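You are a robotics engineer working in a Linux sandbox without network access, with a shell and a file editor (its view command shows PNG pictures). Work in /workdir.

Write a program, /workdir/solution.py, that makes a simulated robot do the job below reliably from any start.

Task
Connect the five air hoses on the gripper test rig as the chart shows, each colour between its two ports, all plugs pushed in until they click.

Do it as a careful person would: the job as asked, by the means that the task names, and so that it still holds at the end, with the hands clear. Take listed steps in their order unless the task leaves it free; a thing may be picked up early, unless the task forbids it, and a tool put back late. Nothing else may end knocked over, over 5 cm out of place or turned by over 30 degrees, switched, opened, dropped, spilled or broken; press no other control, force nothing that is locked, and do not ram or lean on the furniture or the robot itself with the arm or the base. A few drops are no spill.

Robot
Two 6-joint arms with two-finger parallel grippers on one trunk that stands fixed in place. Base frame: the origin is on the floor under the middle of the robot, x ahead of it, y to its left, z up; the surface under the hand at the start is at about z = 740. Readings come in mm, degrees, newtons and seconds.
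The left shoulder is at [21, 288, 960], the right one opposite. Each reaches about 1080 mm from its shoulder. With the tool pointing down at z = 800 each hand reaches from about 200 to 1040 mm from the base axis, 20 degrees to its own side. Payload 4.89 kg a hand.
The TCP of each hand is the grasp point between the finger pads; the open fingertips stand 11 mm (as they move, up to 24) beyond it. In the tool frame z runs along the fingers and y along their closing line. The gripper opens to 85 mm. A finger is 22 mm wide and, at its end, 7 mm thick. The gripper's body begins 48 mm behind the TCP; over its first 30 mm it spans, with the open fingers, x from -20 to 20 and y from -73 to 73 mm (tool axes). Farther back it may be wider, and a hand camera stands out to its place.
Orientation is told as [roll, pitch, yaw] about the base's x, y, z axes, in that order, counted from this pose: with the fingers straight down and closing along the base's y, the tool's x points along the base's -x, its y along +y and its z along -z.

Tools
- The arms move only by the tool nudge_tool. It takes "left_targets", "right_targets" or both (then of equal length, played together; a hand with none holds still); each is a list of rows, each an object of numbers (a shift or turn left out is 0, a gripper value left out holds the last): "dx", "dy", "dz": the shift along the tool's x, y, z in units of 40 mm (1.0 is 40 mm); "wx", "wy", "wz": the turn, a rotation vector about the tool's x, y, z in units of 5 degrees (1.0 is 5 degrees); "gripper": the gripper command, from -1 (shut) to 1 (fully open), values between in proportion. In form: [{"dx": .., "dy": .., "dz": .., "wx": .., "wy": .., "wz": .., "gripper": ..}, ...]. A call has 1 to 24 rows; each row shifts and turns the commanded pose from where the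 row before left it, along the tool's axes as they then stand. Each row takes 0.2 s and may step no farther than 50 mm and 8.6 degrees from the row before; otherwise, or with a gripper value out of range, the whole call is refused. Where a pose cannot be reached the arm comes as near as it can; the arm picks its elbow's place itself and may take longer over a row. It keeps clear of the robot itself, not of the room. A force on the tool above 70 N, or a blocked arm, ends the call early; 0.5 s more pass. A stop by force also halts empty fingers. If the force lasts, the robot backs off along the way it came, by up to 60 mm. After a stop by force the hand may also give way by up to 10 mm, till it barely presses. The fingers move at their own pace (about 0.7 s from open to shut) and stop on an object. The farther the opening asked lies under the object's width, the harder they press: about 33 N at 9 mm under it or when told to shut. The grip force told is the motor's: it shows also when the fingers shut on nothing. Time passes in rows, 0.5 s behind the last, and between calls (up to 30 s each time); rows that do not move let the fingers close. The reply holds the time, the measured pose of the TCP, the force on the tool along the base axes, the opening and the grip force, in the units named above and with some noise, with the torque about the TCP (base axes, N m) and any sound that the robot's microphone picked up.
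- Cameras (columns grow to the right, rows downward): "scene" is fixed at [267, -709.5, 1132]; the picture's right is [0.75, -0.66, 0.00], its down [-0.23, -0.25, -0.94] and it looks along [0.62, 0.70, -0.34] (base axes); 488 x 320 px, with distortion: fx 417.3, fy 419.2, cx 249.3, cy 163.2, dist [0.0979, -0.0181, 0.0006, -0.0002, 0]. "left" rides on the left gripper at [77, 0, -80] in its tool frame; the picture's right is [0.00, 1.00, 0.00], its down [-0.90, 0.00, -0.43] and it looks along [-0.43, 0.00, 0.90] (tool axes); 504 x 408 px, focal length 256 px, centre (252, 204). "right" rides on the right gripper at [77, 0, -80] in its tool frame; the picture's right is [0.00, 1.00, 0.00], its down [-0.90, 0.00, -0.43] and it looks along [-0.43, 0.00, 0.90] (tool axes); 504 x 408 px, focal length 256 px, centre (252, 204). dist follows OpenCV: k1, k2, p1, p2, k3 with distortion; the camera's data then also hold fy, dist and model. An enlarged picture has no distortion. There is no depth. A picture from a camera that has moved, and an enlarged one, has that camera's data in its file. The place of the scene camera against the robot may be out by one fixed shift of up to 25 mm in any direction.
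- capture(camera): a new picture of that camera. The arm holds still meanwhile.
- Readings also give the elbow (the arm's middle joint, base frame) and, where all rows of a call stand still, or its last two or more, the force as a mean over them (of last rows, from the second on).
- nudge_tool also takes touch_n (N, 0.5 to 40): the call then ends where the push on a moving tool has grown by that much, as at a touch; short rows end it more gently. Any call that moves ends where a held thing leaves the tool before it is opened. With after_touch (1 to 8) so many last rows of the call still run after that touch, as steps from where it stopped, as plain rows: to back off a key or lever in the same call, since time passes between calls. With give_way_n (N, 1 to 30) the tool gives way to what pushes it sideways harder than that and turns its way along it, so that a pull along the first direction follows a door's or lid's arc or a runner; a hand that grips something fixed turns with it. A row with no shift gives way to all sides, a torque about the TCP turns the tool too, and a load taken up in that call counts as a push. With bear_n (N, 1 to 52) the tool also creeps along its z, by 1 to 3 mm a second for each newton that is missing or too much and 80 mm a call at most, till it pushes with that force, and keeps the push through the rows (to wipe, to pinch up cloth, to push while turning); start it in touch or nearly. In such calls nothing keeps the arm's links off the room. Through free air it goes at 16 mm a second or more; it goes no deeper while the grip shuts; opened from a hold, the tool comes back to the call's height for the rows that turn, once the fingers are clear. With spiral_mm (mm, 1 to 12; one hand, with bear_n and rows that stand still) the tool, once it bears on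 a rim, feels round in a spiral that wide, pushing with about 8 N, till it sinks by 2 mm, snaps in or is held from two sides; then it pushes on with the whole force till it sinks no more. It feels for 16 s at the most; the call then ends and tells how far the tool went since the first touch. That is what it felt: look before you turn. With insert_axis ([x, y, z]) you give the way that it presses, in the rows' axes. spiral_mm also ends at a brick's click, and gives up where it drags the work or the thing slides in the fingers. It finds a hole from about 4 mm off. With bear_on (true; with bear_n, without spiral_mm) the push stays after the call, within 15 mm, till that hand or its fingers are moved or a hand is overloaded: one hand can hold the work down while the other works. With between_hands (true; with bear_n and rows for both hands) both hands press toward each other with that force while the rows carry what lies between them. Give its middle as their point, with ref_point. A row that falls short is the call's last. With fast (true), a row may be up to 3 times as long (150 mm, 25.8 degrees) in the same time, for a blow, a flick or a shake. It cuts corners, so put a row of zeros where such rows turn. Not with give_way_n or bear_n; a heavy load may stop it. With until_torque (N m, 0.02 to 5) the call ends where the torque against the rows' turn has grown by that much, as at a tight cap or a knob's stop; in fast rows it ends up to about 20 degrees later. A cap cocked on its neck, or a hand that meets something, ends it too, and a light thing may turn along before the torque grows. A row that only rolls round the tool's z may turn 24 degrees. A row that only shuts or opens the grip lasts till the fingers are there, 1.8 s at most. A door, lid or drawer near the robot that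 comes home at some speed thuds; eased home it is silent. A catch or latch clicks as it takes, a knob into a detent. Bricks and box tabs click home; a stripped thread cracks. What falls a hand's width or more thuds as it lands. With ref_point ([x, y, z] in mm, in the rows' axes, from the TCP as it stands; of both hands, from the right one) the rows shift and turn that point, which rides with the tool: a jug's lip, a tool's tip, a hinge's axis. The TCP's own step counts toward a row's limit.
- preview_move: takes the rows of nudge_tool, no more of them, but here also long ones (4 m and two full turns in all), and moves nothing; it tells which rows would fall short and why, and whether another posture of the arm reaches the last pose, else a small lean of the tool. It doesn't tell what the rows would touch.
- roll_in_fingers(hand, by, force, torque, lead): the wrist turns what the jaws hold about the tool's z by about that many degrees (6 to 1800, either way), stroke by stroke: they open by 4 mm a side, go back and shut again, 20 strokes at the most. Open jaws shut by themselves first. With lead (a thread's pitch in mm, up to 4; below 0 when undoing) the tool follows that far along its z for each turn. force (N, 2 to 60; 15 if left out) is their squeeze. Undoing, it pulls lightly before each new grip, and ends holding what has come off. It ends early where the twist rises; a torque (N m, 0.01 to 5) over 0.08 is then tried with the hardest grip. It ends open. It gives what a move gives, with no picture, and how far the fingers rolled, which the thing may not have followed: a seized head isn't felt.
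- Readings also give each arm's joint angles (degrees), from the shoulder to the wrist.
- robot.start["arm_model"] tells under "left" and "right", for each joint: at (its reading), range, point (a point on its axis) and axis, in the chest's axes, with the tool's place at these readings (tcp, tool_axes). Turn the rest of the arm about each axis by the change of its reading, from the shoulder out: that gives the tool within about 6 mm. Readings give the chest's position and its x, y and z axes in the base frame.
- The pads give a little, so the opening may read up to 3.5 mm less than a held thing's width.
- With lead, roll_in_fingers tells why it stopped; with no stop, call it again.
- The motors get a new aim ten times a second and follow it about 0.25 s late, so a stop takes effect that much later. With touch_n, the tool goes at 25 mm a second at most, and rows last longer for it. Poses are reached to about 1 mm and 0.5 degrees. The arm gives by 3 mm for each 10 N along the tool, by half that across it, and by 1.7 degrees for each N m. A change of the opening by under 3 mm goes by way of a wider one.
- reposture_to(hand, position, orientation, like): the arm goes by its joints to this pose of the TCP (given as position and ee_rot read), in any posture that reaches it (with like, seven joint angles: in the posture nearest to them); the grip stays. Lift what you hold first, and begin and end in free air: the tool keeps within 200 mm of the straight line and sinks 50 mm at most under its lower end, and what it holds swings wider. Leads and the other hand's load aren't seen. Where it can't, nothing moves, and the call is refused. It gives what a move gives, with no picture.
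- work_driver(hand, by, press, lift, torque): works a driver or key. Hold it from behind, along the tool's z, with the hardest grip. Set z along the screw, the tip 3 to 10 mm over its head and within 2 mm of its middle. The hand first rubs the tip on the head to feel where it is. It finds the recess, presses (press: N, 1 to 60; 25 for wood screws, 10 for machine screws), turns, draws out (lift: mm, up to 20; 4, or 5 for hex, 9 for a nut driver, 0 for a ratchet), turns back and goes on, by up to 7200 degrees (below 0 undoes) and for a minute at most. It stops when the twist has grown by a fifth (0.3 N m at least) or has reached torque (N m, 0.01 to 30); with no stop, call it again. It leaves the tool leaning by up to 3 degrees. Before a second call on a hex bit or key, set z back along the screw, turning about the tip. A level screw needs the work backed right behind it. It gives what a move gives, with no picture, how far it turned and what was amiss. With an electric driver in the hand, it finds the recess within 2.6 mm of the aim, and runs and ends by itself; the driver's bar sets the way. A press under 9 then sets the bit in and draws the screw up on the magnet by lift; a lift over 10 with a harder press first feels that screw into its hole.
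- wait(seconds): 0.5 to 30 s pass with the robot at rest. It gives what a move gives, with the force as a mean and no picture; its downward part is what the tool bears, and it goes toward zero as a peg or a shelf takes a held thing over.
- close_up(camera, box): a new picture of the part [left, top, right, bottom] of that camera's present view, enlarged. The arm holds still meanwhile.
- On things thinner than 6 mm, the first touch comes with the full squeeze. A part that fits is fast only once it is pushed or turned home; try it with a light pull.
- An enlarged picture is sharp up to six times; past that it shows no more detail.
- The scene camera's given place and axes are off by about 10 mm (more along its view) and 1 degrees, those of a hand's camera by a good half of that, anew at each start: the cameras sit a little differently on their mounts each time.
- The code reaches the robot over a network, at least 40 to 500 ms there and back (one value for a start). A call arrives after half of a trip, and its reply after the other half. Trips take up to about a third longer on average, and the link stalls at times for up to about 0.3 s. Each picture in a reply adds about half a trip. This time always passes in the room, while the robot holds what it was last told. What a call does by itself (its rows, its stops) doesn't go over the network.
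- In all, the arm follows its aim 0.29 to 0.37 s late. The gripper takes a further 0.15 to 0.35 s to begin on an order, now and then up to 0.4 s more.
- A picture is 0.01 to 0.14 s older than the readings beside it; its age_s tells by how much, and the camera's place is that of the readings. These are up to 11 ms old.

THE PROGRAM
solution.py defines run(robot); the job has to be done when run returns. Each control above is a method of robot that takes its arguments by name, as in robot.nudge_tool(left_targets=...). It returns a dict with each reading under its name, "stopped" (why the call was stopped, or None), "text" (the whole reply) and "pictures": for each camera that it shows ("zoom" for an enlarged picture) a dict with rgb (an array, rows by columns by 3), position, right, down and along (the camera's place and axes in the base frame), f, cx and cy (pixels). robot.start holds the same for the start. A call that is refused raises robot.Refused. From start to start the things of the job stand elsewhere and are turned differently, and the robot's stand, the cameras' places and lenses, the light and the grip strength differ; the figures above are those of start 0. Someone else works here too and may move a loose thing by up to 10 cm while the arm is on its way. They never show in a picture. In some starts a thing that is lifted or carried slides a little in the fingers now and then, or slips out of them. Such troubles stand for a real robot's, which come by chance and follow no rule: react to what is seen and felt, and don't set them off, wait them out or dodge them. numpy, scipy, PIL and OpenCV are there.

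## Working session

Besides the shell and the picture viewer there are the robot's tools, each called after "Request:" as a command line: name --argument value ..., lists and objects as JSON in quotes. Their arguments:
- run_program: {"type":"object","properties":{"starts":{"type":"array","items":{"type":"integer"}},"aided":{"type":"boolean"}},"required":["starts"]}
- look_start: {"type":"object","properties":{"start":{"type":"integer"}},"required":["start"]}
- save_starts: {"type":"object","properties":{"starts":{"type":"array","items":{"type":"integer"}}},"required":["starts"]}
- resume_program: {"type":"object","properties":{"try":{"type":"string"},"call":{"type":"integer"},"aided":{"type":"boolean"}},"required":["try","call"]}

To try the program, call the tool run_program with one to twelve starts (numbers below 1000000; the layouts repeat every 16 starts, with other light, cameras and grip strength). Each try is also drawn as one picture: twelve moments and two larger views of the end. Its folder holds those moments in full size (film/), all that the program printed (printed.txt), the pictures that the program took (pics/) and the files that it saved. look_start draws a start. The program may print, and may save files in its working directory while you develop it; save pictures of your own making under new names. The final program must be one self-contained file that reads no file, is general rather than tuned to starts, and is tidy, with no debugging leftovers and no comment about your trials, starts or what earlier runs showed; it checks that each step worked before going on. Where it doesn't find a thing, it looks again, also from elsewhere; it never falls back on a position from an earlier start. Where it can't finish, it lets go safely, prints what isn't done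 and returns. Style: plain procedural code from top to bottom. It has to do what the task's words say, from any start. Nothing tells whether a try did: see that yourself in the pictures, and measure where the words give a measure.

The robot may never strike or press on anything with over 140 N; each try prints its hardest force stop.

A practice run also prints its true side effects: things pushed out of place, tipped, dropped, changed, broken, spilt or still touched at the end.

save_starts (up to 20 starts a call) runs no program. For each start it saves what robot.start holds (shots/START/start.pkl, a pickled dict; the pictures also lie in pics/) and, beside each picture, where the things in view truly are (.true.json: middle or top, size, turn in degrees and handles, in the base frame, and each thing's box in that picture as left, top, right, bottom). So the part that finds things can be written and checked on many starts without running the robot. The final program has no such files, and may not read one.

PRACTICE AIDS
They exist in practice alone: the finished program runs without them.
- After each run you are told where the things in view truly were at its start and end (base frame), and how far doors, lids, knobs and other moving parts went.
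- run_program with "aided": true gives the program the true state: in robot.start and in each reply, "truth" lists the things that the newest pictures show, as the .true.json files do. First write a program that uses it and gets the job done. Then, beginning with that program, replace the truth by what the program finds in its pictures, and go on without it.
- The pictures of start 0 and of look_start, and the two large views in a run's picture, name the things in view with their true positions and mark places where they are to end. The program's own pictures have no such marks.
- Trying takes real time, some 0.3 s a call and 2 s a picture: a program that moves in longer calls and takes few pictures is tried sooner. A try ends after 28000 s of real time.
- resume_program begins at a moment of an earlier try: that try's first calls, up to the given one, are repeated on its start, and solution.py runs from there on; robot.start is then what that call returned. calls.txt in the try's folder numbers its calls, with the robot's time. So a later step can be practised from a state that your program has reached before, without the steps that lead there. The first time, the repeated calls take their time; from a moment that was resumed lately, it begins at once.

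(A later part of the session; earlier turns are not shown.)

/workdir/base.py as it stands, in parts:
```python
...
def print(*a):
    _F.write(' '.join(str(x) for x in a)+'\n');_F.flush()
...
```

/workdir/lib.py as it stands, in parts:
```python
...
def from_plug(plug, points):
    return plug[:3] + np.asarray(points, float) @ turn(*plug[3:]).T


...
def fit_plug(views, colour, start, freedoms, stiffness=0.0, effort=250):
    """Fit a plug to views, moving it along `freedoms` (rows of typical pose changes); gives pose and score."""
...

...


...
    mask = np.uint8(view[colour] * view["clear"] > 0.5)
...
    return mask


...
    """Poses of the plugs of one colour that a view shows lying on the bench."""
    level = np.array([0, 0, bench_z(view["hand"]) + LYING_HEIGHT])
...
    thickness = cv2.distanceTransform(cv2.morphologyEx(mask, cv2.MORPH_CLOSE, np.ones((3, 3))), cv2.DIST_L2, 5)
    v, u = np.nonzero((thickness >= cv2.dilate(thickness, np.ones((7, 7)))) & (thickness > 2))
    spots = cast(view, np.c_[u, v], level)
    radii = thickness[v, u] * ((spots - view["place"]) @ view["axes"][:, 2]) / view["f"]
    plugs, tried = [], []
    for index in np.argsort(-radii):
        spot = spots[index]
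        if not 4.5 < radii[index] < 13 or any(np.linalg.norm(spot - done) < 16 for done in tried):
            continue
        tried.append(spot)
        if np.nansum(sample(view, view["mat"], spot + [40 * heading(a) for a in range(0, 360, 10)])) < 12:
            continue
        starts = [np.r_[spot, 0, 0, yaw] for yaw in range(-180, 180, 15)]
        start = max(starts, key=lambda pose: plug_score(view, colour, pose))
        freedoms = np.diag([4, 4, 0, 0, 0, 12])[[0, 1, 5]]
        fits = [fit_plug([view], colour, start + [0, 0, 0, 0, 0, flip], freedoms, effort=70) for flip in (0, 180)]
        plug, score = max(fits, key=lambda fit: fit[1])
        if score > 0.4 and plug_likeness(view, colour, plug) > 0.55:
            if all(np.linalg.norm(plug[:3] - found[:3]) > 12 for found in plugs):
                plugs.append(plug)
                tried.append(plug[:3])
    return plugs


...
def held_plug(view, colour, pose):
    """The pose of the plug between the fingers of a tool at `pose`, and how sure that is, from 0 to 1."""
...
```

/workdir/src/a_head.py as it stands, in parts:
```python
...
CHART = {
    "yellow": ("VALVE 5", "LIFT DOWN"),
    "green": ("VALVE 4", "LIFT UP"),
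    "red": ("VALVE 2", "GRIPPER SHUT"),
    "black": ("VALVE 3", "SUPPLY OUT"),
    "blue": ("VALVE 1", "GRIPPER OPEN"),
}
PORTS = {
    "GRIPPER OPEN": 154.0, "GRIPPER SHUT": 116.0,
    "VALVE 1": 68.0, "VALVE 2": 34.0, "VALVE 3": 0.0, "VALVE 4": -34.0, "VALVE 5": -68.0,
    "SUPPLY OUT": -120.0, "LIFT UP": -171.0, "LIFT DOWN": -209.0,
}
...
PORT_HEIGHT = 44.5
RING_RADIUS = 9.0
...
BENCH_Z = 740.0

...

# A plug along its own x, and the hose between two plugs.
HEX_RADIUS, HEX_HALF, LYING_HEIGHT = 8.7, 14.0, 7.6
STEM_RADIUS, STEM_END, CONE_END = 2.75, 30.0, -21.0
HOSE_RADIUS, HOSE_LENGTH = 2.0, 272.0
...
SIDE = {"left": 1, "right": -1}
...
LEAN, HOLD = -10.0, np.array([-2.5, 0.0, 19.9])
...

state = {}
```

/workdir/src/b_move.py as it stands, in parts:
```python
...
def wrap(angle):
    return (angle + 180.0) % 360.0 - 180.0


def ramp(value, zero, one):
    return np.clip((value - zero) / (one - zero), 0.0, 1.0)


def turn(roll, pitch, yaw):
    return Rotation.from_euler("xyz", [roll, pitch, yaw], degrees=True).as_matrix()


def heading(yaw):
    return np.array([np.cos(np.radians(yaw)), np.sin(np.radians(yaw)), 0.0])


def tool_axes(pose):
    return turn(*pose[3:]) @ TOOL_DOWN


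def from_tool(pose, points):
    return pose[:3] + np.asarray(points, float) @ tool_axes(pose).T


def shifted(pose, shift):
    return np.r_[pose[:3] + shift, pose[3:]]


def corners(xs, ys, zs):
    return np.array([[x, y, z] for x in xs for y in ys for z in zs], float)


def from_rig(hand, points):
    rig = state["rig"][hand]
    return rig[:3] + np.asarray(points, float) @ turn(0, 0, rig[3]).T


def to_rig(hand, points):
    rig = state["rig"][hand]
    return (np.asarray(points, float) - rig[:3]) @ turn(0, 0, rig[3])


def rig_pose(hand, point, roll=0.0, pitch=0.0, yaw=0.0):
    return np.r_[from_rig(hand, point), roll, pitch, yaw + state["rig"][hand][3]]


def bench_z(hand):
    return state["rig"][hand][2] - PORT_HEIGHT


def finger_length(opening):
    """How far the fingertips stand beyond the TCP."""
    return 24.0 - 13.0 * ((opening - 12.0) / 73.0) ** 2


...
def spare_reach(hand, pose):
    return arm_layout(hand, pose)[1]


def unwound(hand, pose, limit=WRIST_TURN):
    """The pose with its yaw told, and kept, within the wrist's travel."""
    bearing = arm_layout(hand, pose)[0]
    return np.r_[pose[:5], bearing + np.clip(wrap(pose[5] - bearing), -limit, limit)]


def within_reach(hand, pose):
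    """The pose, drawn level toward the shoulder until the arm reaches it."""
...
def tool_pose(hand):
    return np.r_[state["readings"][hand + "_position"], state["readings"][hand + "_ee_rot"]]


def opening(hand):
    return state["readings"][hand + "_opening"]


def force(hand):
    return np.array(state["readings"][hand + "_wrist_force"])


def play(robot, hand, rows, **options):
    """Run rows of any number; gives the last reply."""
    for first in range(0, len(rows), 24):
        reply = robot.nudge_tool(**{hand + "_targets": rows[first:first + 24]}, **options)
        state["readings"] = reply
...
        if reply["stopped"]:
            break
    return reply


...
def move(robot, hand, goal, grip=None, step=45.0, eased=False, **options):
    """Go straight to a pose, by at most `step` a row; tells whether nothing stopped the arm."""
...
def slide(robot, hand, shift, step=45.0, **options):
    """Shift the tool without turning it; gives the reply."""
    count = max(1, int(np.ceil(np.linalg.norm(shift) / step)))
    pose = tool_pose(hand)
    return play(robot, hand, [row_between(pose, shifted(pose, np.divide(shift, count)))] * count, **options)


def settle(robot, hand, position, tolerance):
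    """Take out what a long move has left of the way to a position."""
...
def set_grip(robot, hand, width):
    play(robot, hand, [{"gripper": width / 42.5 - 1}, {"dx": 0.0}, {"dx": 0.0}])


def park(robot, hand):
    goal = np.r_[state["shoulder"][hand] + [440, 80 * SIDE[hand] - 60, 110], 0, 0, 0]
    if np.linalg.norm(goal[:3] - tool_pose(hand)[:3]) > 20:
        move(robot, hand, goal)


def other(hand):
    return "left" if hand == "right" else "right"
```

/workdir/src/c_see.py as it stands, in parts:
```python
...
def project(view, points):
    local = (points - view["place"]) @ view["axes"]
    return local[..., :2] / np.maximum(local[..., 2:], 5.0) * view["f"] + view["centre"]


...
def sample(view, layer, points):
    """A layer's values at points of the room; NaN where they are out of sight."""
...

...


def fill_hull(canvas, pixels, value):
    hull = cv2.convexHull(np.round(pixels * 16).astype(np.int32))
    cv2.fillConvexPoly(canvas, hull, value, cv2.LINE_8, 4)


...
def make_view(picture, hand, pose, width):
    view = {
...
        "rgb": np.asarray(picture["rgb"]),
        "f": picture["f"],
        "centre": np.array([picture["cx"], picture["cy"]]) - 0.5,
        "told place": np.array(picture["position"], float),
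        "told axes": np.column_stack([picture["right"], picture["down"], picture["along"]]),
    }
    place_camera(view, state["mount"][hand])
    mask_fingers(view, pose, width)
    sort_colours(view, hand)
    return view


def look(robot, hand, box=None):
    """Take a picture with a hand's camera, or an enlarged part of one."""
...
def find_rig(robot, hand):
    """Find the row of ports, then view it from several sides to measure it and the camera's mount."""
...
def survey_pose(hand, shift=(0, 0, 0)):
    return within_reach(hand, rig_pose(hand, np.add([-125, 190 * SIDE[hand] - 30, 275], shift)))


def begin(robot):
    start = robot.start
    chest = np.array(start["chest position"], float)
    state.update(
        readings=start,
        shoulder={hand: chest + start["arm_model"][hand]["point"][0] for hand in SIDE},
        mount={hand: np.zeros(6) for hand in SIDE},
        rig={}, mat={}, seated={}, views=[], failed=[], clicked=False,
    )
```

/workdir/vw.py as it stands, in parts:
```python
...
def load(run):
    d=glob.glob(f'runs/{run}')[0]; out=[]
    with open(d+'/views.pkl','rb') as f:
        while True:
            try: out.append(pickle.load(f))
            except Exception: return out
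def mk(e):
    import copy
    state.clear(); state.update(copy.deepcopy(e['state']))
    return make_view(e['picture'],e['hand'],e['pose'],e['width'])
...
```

View /workdir/v/m.png

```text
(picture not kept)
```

```bash
cd /workdir; python - <<'E'
s=open('src/a_head.py').read()
s=s.replace("RIG_BOXES = (((0, 75), (-235, 180), (-45, 75)), ((-4, 95), (-255, 200), (-45, -36)))","RIG_BOXES = (((-1, 80), (-236, 181), (-45, 33)), ((20, 80), (-240, 181), (33, 85)))")
s=s.replace("BENCH_Z = 740.0\n","BENCH_Z = 740.0\n\n# In front of the rig: where free plugs are laid, and where a held plug is looked at.\nLANE_X, CHECK_X, CARRY_Z = -178.0, -135.0, 22.0\n")
s=s.replace("WIDE, READY, SHUT = 85.0, 30.0, 5.5\n","WIDE, READY, SHUT = 85.0, 28.0, 5.5\nSURVEY_BOX, HOVER_BOX, HOLD_BOX = (63, 10, 441, 316), (105, 76, 399, 314), (168, 180, 336, 316)\n")
s=s.replace('''    "black": ("VALVE 3", "SUPPLY OUT"),
    "blue": ("VALVE 1", "GRIPPER OPEN"),
    "red": ("VALVE 2", "GRIPPER SHUT"),
''','''    "red": ("VALVE 2", "GRIPPER SHUT"),
    "black": ("VALVE 3", "SUPPLY OUT"),
    "blue": ("VALVE 1", "GRIPPER OPEN"),
''')
open('src/a_head.py','w').write(s)
s=open('src/d_plug.py').read()
old=s[s.index("    mask = np.uint8(view[colour] * view[\"clear\"] > 0.5)\n"):s.index("    thickness = cv2.distanceTransform")]
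s=s.replace(old,"    mask = loose_mask(view, colour)\n")
s=s.replace('def lying_plugs(view, hand, colour):','''def fixed_boxes():
    """The rig and the plugs that are in it, as boxes in the rig's frame."""
    return RIG_BOXES + tuple(((-32, 0), (PORTS[port] - 10, PORTS[port] + 10), (-10, 10)) for port in state["seated"])


def loose_mask(view, colour):
    """The pixels of a colour, without those of the rig."""
    mask = np.uint8(view[colour] * view["clear"] > 0.5)
    for box in fixed_boxes():
        fill_hull(mask, project(view, from_rig(view["hand"], corners(*(np.array(box) + [-2, 2])))), 0)
    return mask


def lying_plugs(view, colour):''').replace("bench_z(hand) + LYING",'bench_z(view["hand"]) + LYING')
open('src/d_plug.py','w').write(s)
s=open('src/c_see.py').read()
s=s.replace('''        "rgb": np.asarray(picture["rgb"]),''','''        "hand": hand,
        "rgb": np.asarray(picture["rgb"]),''')
s=s.replace("rig={}, mat={}, seated={},","rig={}, mat={}, seated={}, views=[], failed=[],")
s=s.replace('''def fill_hull(''','''def grown(mask, pixels):
    return cv2.dilate(np.uint8(mask), cv2.getStructuringElement(cv2.MORPH_ELLIPSE, (2 * pixels + 1,) * 2)) > 0


def fill_hull(''')
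open('src/c_see.py','w').write(s)
s=open('src/b_move.py').read()
s=s.replace('''        state["readings"] = reply
''','''        state["readings"] = reply
        state["clicked"] |= "snap" in str(reply.get("heard"))
''')
open('src/b_move.py','w').write(s)
s=open('src/c_see.py').read()
s=s.replace("views=[], failed=[],","views=[], failed=[], clicked=False,")
open('src/c_see.py','w').write(s)
E
cat > src/e_plan.py <<'E'
# ---------------------------------------------------------------- planning

def open_ports(colour):
    return [port for port in CHART[colour] if port not in state["seated"]]


def survey(robot, shift=(0, 0, 0)):
    """View the bench from above with both hands."""
    for hand in sorted(SIDE, key=lambda name: tool_pose(name)[2]):
        move(robot, hand, survey_pose(hand, shift), grip=WIDE)
    state["views"] = [look(robot, hand, SURVEY_BOX) for hand in SIDE]


def free_plugs(colour):
    """The plugs of a colour that the survey shows lying on the bench, in the rig's frame."""
    plugs = []
    for view in state["views"]:
        hand = view["hand"]
        for plug in lying_plugs(view, colour):
            plug = np.r_[to_rig(hand, plug[:3]), 0, 0, wrap(plug[5] - state["rig"][hand][3])]
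            if all(np.linalg.norm(plug[:3] - found[:3]) > 15 for found in plugs):
                plugs.append(plug)
    return plugs


def count_cuts(view, colour, foreign):
    """Into how many more pieces than one other hoses cut a hose's picture."""
    own, near = loose_mask(view, colour), grown(foreign, 4)
    ferrules = (view["metal"] > 0.5) & grown(own, int(view["f"] / 80)) & ~near
    count, labels, sizes, _ = cv2.connectedComponentsWithStats(np.uint8(grown(own | ferrules, 1)))
    pieces = [label for label in range(1, count) if sizes[label, 4] > 200 and near[labels == label].any()]
    return max(0, len(pieces) - 1)


def times_covered(robot, colour):
    """At how many places a hose runs under other loose hoses, from enlarged pictures of where they meet."""
    others = [name for name in CHART if name != colour and open_ports(name)]
    cuts = 0
    for view in state["views"] if others else []:
        foreign = np.max([loose_mask(view, name) for name in others], axis=0)
        v, u = np.nonzero(grown(loose_mask(view, colour), 2) & grown(foreign, 2) & grown(view["mat"], 5))
        if len(u) > 8:
            pixels = np.c_[u, v] * (SURVEY_BOX[2] - SURVEY_BOX[0]) / 504 + SURVEY_BOX[:2]
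            half = np.array([21, 17]) * int(np.clip(np.max(np.ptp(pixels, axis=0) / [42, 34]) + 2, 3, 9))
            middle = np.int32(np.clip((pixels.min(axis=0) + pixels.max(axis=0)) / 2, half, [504, 408] - half))
            zoom = look(robot, view["hand"], np.r_[middle - half, middle + half].tolist())
            cuts += count_cuts(zoom, colour, np.max([loose_mask(zoom, name) for name in others], axis=0))
    return cuts


def room_around(colour, spots):
    """How far spots are from the mat's edge or things on it, and how far from hoses of other colours."""
    xs, ys = np.arange(-330, 150, 2), np.arange(-560, 460, 2)
    grid = corners(xs, ys, (HOSE_RADIUS - PORT_HEIGHT,)).reshape(len(xs), len(ys), 3)
    bare, hoses = np.zeros((2, len(xs), len(ys)), bool)
    for view in state["views"]:
        points = from_rig(view["hand"], grid)
        bare |= sample(view, view["mat"], points) > 0.5
        hoses |= sample(view, np.max([view[name] for name in CHART if name != colour], axis=0), points) > 0.5
    bare = ~grown(~grown(cv2.medianBlur(np.uint8(bare), 5), 9), 9)
    rows, columns = np.int32((spots[..., 0] - xs[0]) / 2), np.int32((spots[..., 1] - ys[0]) / 2)
    return [2 * cv2.distanceTransform(np.uint8(free), cv2.DIST_L2, 5)[rows, columns] for free in (bare, ~hoses)]


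def clear_spot(colour, wanted_y, side, allowed):
    """The best allowed spot in the lane for a plug that points to `side`, and what it leaves to be desired."""
    spots = corners(np.arange(LANE_X - 10, LANE_X + 100, 5), np.arange(-440, 341, 10), (0,))
    edge, hoses = room_around(colour, spots[:, None] + corners((0,), side * np.arange(-50, 21, 10), (0,)))
    costs = 2 * ramp(edge.min(axis=1), 60, 0) * 60 + ramp(hoses.min(axis=1), 40, 0) * 40
    costs += 0.3 * np.abs(spots[:, 0] - LANE_X) + 0.12 * np.abs(spots[:, 1] - wanted_y)
    return next(((spots[i], costs[i]) for i in np.argsort(costs) if allowed(spots[i])), (None, np.inf))


def holding_pose(hand, point, yaw=0.0):
    """The tool pose that brings a plug, held as usual, to a point of the rig's frame."""
    pose = rig_pose(hand, point, 0, LEAN, yaw)
    return shifted(pose, -tool_axes(pose) @ HOLD)


def reaches_port(hand, port):
    return spare_reach(hand, holding_pose(hand, [-10, PORTS[port], CARRY_Z])) > 10


def laying_poses(hand, landing, side):
    """Poses that let a hanging hose's free plug down on a spot and lay the hose from there along the rig."""
    yaw = -side * np.degrees(np.arccos((CHECK_X - landing[0]) / 300))
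    steps = ((70, 345), (75, 252), (300, CARRY_Z + 10))
    return [holding_pose(hand, landing + ahead * heading(yaw) + [0, 0, up], yaw) for ahead, up in steps]


def plan_landing(hand, colour, ports):
    """Choose the first port of a hose, the spot for its free plug and the side on which that lies.

    The free plug is to lie beyond the second port, so that the hose ends as a plain bow.
    The port is None where the hose has to be laid down and taken anew.
    """
    def reachable(spot):
        return spare_reach(hand, laying_poses(hand, spot, side)[0]) > 5

    plans = []
    for port in ports:
        side = np.sign(sum(PORTS[name] - PORTS[port] for name in CHART[colour]))
        spot, cost = clear_spot(colour, PORTS[port] + 280 * side, side,
                                lambda spot: side * (spot[1] - PORTS[port]) > 150 and reachable(spot))
        plans.append((cost, port, spot, side))
    side = SIDE[hand]
    spot, cost = clear_spot(colour, 210 * side, side, reachable)
    plans.append((cost + 50, None, spot, side))
    return min(plans, key=lambda plan: plan[0])[1:]


def clear_of_rig(hand, pose, width):
    """Whether gripper and camera keep off the rig and its plugs at a pose."""
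    half, tip = width / 2, finger_length(width)
    depths = np.linspace(tip, -80, 22)
    sizes = zip(np.interp(depths, (-80, -66, tip - 38), (38, 20, 11)),
                np.interp(depths, (-66, tip - 51, tip), (65, half + 31, half + 8)), depths)
    points = [corners((-x, 0, x), np.linspace(-y, y, 9), (z,)) for x, y, z in sizes]
    points.append(corners((55, 77, 100), (-25, 0, 25), (-68,)))
    points = to_rig(hand, from_tool(pose, np.vstack(points)))
    boxes = np.array(fixed_boxes(), float)[:, None]
    return not ((points > boxes[..., 0] - 2) & (points < boxes[..., 1] + 2)).all(axis=2).any()


def plan_grasp(hand, plug):
    """The tool pose that takes a lying plug, and how awkward it is; 100 or more is unfit for plugging in."""
    for roll, flip in ((0, 0), (5, 0), (-5, 0), (10, 0), (-10, 0), (0, 180), (18, 0), (-18, 0)):
        lean = LEAN if abs(roll) < 8 else LEAN / 2
        pitch = np.clip(plug[4] * np.cos(np.radians(flip)), -25, 20) + lean
        pose = unwound(hand, np.r_[from_plug(plug, [-2.5, 0, 0]), roll, pitch, plug[5] + flip])
        pose = unwound(hand, shifted(pose, -18.6 * tool_axes(pose)[:, 2]))
        skew = abs(wrap(pose[5] - plug[5] - flip))
        if skew < 20 and spare_reach(hand, shifted(pose, [0, 0, 60])) > 15 and clear_of_rig(hand, pose, READY):
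            return pose, 3 * abs(roll) + flip
    return None, np.inf


def choose_plug(colour, plugs):
    """The hand and the plug with which to go on, or None."""
    options = []
    for plug in plugs:
        crowding = 30 * ramp(room_around(colour, plug[:3])[1], 25, 5)
        tries = sum(np.linalg.norm(plug[:3] - spot) < 12 for spot in state["failed"])
        for hand in SIDE:
            pose, cost = plan_grasp(hand, rig_pose(hand, plug[:3], *plug[3:]))
            if pose is not None and tries < 2:
                cost += 40 * ramp(spare_reach(hand, pose), 220, 0) + crowding + 40 * tries
                cost += 60 * (not any(reaches_port(hand, port) for port in open_ports(colour)))
                if len(open_ports(colour)) == 2:
                    cost += 150 * ramp(spare_reach(hand, shifted(pose, [0, 0, 380])), 0, -100)
                options.append((cost, hand, plug))
    return min(options, key=lambda option: option[0])[1:] if options else None


E
cat > src/f_act.py <<'E'
# ---------------------------------------------------------------- handling plugs

def holds_plug(hand):
    return 12 < opening(hand) < 24


def carry(robot, hand, *poses):
    """Take the held plug smoothly through poses; tells whether it got there."""
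    return all(move(robot, hand, within_reach(hand, pose), step=28, eased=True) and holds_plug(hand) for pose in poses)


def at_height(hand, height):
    """The present pose, at a height over the bench."""
    pose = tool_pose(hand)
    return shifted(pose, [0, 0, bench_z(hand) + height - pose[2]])


def let_go(robot, hand):
    """Open the fingers a little and draw them up and out."""
    set_grip(robot, hand, max(23.0, opening(hand)))
    if tool_pose(hand)[2] < bench_z(hand) + 150:
        move(robot, hand, within_reach(hand, shifted(at_height(hand, 170), [-8, 0, 0])), step=20)


def look_closely(robot, hand, colour, plug):
    """Find a lying plug again from straight above and from behind, which also tells how high it lies."""
    views = []
    for ahead, up in ((85, 150), (0, 70)):
        pose = plan_grasp(hand, plug)[0]
        if pose is None:
            return None
        move(robot, hand, within_reach(hand, shifted(pose, ahead * heading(pose[5]) + [0, 0, up])), grip=60)
        views.append(look(robot, hand, (84, 0, 420, 272) if ahead else HOVER_BOX))
        found = [seen for seen in lying_plugs(views[-1], colour) if np.linalg.norm(seen[:3] - plug[:3]) < 130]
        plug = min(found, key=lambda seen: np.linalg.norm(seen[:3] - plug[:3]), default=plug)
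    if not found:
        return None
    freedoms = np.diag([3, 3, 4, 0, 8, 6])[[0, 1, 2, 4, 5]]
    raised = fit_plug(views, colour, plug, freedoms, np.array([0, 0, 0.002, 0.01, 0]))[0]
    return raised if raised[2] > plug[2] + 4 else plug


def pick_plug(robot, hand, colour, plug):
    """Take a lying plug by its hexagon; gives the grasp's awkwardness, or None where it failed."""
    plug = look_closely(robot, hand, colour, rig_pose(hand, plug[:3], *plug[3:]))
    pose, awkwardness = plan_grasp(hand, plug) if plug is not None else (None, None)
    if pose is None:
        return None
    move(robot, hand, shifted(pose, [0, 0, 24]), grip=READY, step=15)
    settle(robot, hand, pose[:3] + [0, 0, 24], 1.0)
    slide(robot, hand, pose[:3] - [0, 0, 2] - tool_pose(hand)[:3], 3, touch_n=6)
    if tool_pose(hand)[2] > pose[2] + 8:
        return None
    set_grip(robot, hand, SHUT)
    return awkwardness if holds_plug(hand) else None


def hang_and_lay(robot, hand, plug, landing, side):
    """Lift a hose by the held plug until it hangs free, and lay it along the front of the rig."""
    top = to_rig(hand, at_height(hand, 410)[:3]) - 110 * heading(plug[5])
    top[0] = np.clip(top[0], CHECK_X, -30)
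    lifted = np.r_[from_rig(hand, top), 0, LEAN, tool_pose(hand)[5]]
    return carry(robot, hand, at_height(hand, 130), lifted, *laying_poses(hand, landing, side))


def put_down(robot, hand, colour, mate, side, span):
    """Lay the held plug on clear mat, pointing to `side`, at most `span` from the hose's other plug."""
    def allowed(spot):
        return np.linalg.norm(spot - mate) < span and spare_reach(hand, holding_pose(hand, spot, 95 * side)) > 25

    spot = clear_spot(colour, mate[1] + span * side, side, allowed)[0]
    if spot is not None and carry(robot, hand, holding_pose(hand, spot + [0, 0, CARRY_Z + 10], 95 * side)):
        carry(robot, hand, at_height(hand, 45))
        slide(robot, hand, [0, 0, -20], 3, touch_n=5)


def aim_plug(robot, hand, colour, port):
    """Look how the plug sits in the fingers; gives the tool pose that sets its tip in a port's mouth, or None."""
    if not carry(robot, hand, holding_pose(hand, [CHECK_X, PORTS[port], CARRY_Z])):
        return None
    pose = tool_pose(hand)
    plug, sureness = held_plug(look(robot, hand, HOLD_BOX), colour, pose)
    tip = (from_plug(plug, [STEM_END, 0, 0]) - pose[:3]) @ tool_axes(pose)
    droop = plug[4] - (pose[4] - LEAN)
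    mouth = rig_pose(hand, [0, PORTS[port], 0], 0, LEAN - droop * (abs(droop) > 3), 0)
    mouth = shifted(mouth, -tool_axes(mouth) @ tip)
    finger_x = to_rig(hand, from_tool(mouth, [-11, 0, 24]))[0]
    fit = sureness > 0.36 and -13 < droop < 28 and finger_x < HEX_HALF - STEM_END
    return mouth if fit and spare_reach(hand, mouth) > 20 else None


def push_home(robot, hand, mouth):
    """Push the held plug into its port until it clicks, and try it with a light pull."""
    def depth():
        return (tool_pose(hand)[:3] - mouth[:3]) @ inward

    inward, home = heading(mouth[5]), STEM_END - HEX_HALF
    before = shifted(mouth, -6 * inward)
    if not carry(robot, hand, shifted(before, [0, 0, CARRY_Z])) or not move(robot, hand, before, step=8):
        return False
    settle(robot, hand, before[:3], 0.7)
    state["clicked"] = False
    slide(robot, hand, 12 * inward, 2, touch_n=7)
    if depth() < 4 and holds_plug(hand):
        axis = (inward @ tool_axes(tool_pose(hand))).tolist()
        play(robot, hand, [{"dx": 0.0}] * 3, bear_n=18, spiral_mm=4, insert_axis=axis)
    for push in (22, 34):
        if not state["clicked"] and depth() > 4 and holds_plug(hand):
            slide(robot, hand, (home + 0.3 * push - depth()) * inward, 2, touch_n=push)
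    if not state["clicked"] and depth() < home - 3:
        return False
    if holds_plug(hand):
        slide(robot, hand, -10 * inward, 0.8, touch_n=6 + max(0.0, -force(hand) @ inward))
    return depth() > home - 5 and (state["clicked"] or holds_plug(hand))


def plug_in(robot, hand, colour, port):
    for _ in range(3):
        mouth = aim_plug(robot, hand, colour, port)
        if mouth is None:
            break
        if push_home(robot, hand, mouth):
            state["seated"][port] = colour
            return True
        back = shifted(mouth, -15 * heading(mouth[5]))
        if not holds_plug(hand) or not move(robot, hand, back, step=4, touch_n=25):
            break
    return False


def advance(robot, colour):
    """Take a free plug of a hose and bring it to its port, or else to a better place."""
    plugs, ports = free_plugs(colour), open_ports(colour)
    choice = choose_plug(colour, plugs)
    if choice is None:
        return False
    hand, plug = choice
    park(robot, other(hand))
    awkwardness = pick_plug(robot, hand, colour, plug)
    if awkwardness is None:
        state["failed"].append(plug[:3])
        let_go(robot, hand)
        return False
    usable = [port for port in ports if awkwardness < 100 and reaches_port(hand, port)]
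    if len(ports) == 2:
        port, mate, side = plan_landing(hand, colour, usable)
        trailing = [end for end in plugs if end is not plug and end[0] < -110 and abs(wrap(end[5] - 90 * side)) < 30]
        if port and trailing and side * (trailing[0][1] - PORTS[port]) > 150:
            ready = carry(robot, hand, at_height(hand, 100))
        else:
            ready = hang_and_lay(robot, hand, plug, mate, side)
        side, span = -side, 310
    else:
        port = usable[0] if usable else None
        mate = np.array([-HEX_HALF, sum(PORTS[name] for name in CHART[colour]) - PORTS[ports[0]], 0])
        side, span = np.sign(PORTS[ports[0]] - mate[1]), 265
        ready = carry(robot, hand, at_height(hand, 100))
    done = ready and port is not None and plug_in(robot, hand, colour, port)
    if not done and holds_plug(hand):
        put_down(robot, hand, colour, mate, side, span)
    let_go(robot, hand)
    return done


E
cat > src/g_run.py <<'E'
# ---------------------------------------------------------------- the job

def next_hose(robot, setbacks):
    """A hose that is half connected, else one that lies under no other; troublesome ones wait their turn."""
    waiting = [colour for colour in CHART if open_ports(colour)]
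    ranks = {colour: (setbacks[colour] // 5, len(open_ports(colour))) for colour in waiting}
    covers = {}
    for colour in waiting:
        if ranks[colour] == min(ranks.values()):
            covers[colour] = times_covered(robot, colour) if len(open_ports(colour)) == 2 else 0
            if covers[colour] == 0:
                break
    return min(covers, key=covers.get, default=None)


def connect_hoses(robot):
    setbacks = dict.fromkeys(CHART, 0)
    for _ in range(24):
        survey(robot)
        colour = next_hose(robot, setbacks)
        if colour is None:
            break
        if not advance(robot, colour):
            setbacks[colour] += 1


def run(robot):
    begin(robot)
    if all(find_rig(robot, hand) for hand in SIDE):
        connect_hoses(robot)
    for colour in CHART:
        for port in open_ports(colour):
            print(f"Not done: the {colour} hose is not in {port}.")
E
cat > src/z_debug.py <<'E'


import pickle as _pk, time as _tm, copy as _cp, inspect as _ins
_F=open('out.txt','w'); _T0=_tm.time(); _N=[0]
np.set_printoptions(suppress=True,precision=1,linewidth=200)
def _s(x):
    if isinstance(x,(float,np.floating)): return f'{x:.2f}'
    if isinstance(x,dict): return '{}' if len(x)>6 else str(x)
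    if isinstance(x,(list,tuple)): return '('+' '.join(_s(y) for y in x)+')'
    return ' '.join(str(x).split())
def log(*a):
    _F.write(f"[{state['readings']['t']:.0f}/{_N[0]}/v{len(_V)}] "+' '.join(_s(x) for x in a)+'\n');_F.flush()
_V=[];_TR=[None]
_mv=make_view
def make_view(picture,hand,pose,width):
    v=_mv(picture,hand,pose,width)
    tag=[f.function for f in _ins.stack()[2:5] if f.function[0]!='<'][0]
    _V.append(0)
    st=_cp.deepcopy({k:x for k,x in state.items() if k not in('views','readings')})
    with open('views.pkl','ab') as f: _pk.dump(dict(picture=picture,hand=hand,pose=pose,width=width,tag=tag,state=st,truth=_TR[0],call=_N[0]),f)
    return v
class _R:
    def __init__(s,r): s.r=r; s.start=r.start; s.Refused=r.Refused
    def __str__(s): return ''
    def __getattr__(s,k):
        def f(**kw):
            r=getattr(s.r,k)(**kw); _N[0]+=1
            if 'truth' in r: _TR[0]=r['truth']
            if k=='nudge_tool':
                h='left' if 'left_targets' in kw else 'right'
                ex=[l[:170] for l in r['text'].split('\n') if not l.startswith(('left_','right_','chest','t:','left j','right j')) and 'as much as was asked' not in l]
                if ex: log('   !',ex,np.array(r[h+'_position']),np.array(r[h+'_ee_rot']))
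                if len(kw)>1 and state['rig'].get(h) is not None: log('     .',{a:round(float(b)) for a,b in kw.items() if a[-2:]=='_n'},to_rig(h,r[h+'_position']),np.array(r[h+'_wrist_force']),'stop' if r['stopped'] else '')
            return r
        return f
def _trace(name):
    g=globals()[name]
    def f(*a,**k):
        r=g(*a,**k); h=[x for x in a if isinstance(x,str) and x in SIDE]
        log(name,*[x for x in a if not isinstance(x,(dict,_R)) and not callable(x)],'->',r,*(['op',opening(h[0])] if h else [])); return r
    globals()[name]=f
for _n in 'find_rig times_covered choose_plug plan_landing look_closely pick_plug hang_and_lay put_down held_plug aim_plug push_home advance fetch_by_hose plan_hose_grasp pick_hose check_seated'.split():
    if _n in globals(): _trace(_n)
_run=run
def run(robot):
    try: _run(_R(robot))
    finally: log('END real',_tm.time()-_T0,'cpu',_tm.process_time())
E
cat > mk.sh <<'E'
cat src/[a-g]_*.py > lib.py; cat lib.py $1 src/z_debug.py > solution.py; python -c "import lib"
E
sh mk.sh
cat > t5.py <<'E'
from vw import *
import time
L=load('009*7')
V=[mk(L[12]),mk(L[13])]; state.update(views=V,failed=[],clicked=False)
for c in CHART:
    t=time.time(); P=free_plugs(c); ch=choose_plug(c,P); print(c,P,ch)
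    h=ch[0]; print('   ',plan_grasp(h,rig_pose(h,ch[1][:3],*ch[1][3:])),plan_landing(h,c,[p for p in CHART[c] if reaches_port(h,p)]),time.time()-t)
g=corners(np.arange(-330,150,2),np.arange(-560,460,2),(0,)).reshape(240,510,3)
a,b=room_around('yellow',g)
cv2.imwrite('v/m.png',np.uint8(np.clip(np.hstack([a,b])*4,0,255)))
E
python t5.py
```

```text
yellow [array([-37.1, 129.9, -36.9,   0. ,   0. ,  79.5]), array([ -83.5, -175.3,  -36.9,    0. ,    0. ,  -99.1])] ('right', array([ -83.5, -175.3,  -36.9,    0. ,    0. ,  -99.1]))
    (array([ 754.2, -204.5,  765.9,    0. ,  -10. ,  -99.2]), 0) ('LIFT DOWN', array([-173.,   70.,    0.]), np.float64(1.0)) 1.015045404434204
green [array([ -94.7,  181. ,  -36.9,    0. ,    0. , -171.9])] ('left', array([ -94.7,  181. ,  -36.9,    0. ,    0. , -171.9]))
    (array([ 745.6,  150.1,  766. ,   10. ,   -5. , -171.8]), 30) (None, array([-173.,  150.,    0.]), 1) 0.7538361549377441
red [array([ -80.7, -331.6,  -36.9,    0. ,    0. , -169. ])] ('right', array([ -80.7, -331.6,  -36.9,    0. ,    0. , -169. ]))
    (array([ 761.5, -365.4,  765.9,    0. ,  -10. , -169. ]), 0) ('GRIPPER SHUT', array([-173., -160.,    0.]), np.float64(-1.0)) 0.8229975700378418
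black [array([-162.3, -300.7,  -36.9,    0. ,    0. , -178.3])] ('right', array([-162.3, -300.7,  -36.9,    0. ,    0. , -178.3]))
    (array([ 680.1, -334.9,  765.9,    0. ,  -10. , -170.7]), 0) ('VALVE 3', array([-173., -280.,    0.]), np.float64(-1.0)) 1.684401035308838
blue [array([122.4, 276.6, -36.9,   0. ,   0. ,  26.2]), array([-172.5,  219.9,  -36.9,    0. ,    0. ,  177.4])] ('left', array([-172.5,  219.9,  -36.9,    0. ,    0. ,  177.4]))
    (array([ 669.8,  185.2,  766.1,    0. ,  -10. , -175.4]), 0) ('GRIPPER OPEN', array([-173.,  -80.,    0.]), np.float64(-1.0)) 0.9709053039550781
```

View /workdir/v/m.png

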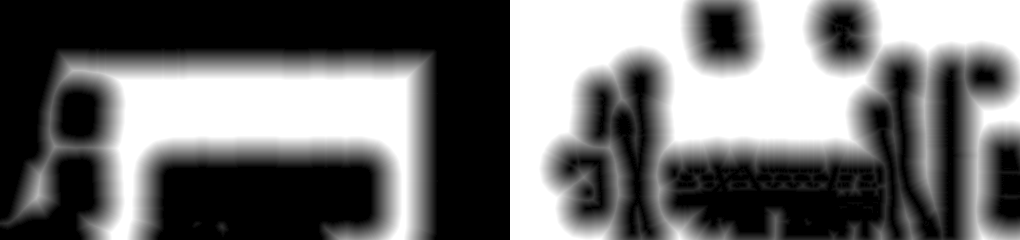

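```bash
cd /workdir; python - <<'E'
s=open('src/e_plan.py').read()
s=s.replace("for free in (bare, ~hoses)]","for free in (bare, ~(hoses & bare))]")
s=s.replace("corners((55, 77, 100), (-25, 0, 25), (-68,))","corners((55, 75, 95), (-25, 0, 25), (-72,))")
s=s.replace('''    for roll, flip in ((0, 0), (5, 0), (-5, 0), (10, 0), (-10, 0), (0, 180), (18, 0), (-18, 0)):
        lean = LEAN if abs(roll) < 8 else LEAN / 2
''','''    ways = [(0, LEAN, 0)] + [(roll, LEAN / 2, 0) for roll in (0, 5, -5, 10, -10)]
    for roll, lean, flip in ways + [(0, LEAN, 180), (18, 0, 0), (-18, 0, 0)]:
''')
open('src/e_plan.py','w').write(s)
E
sh mk.sh
```

```text
(no output)
```

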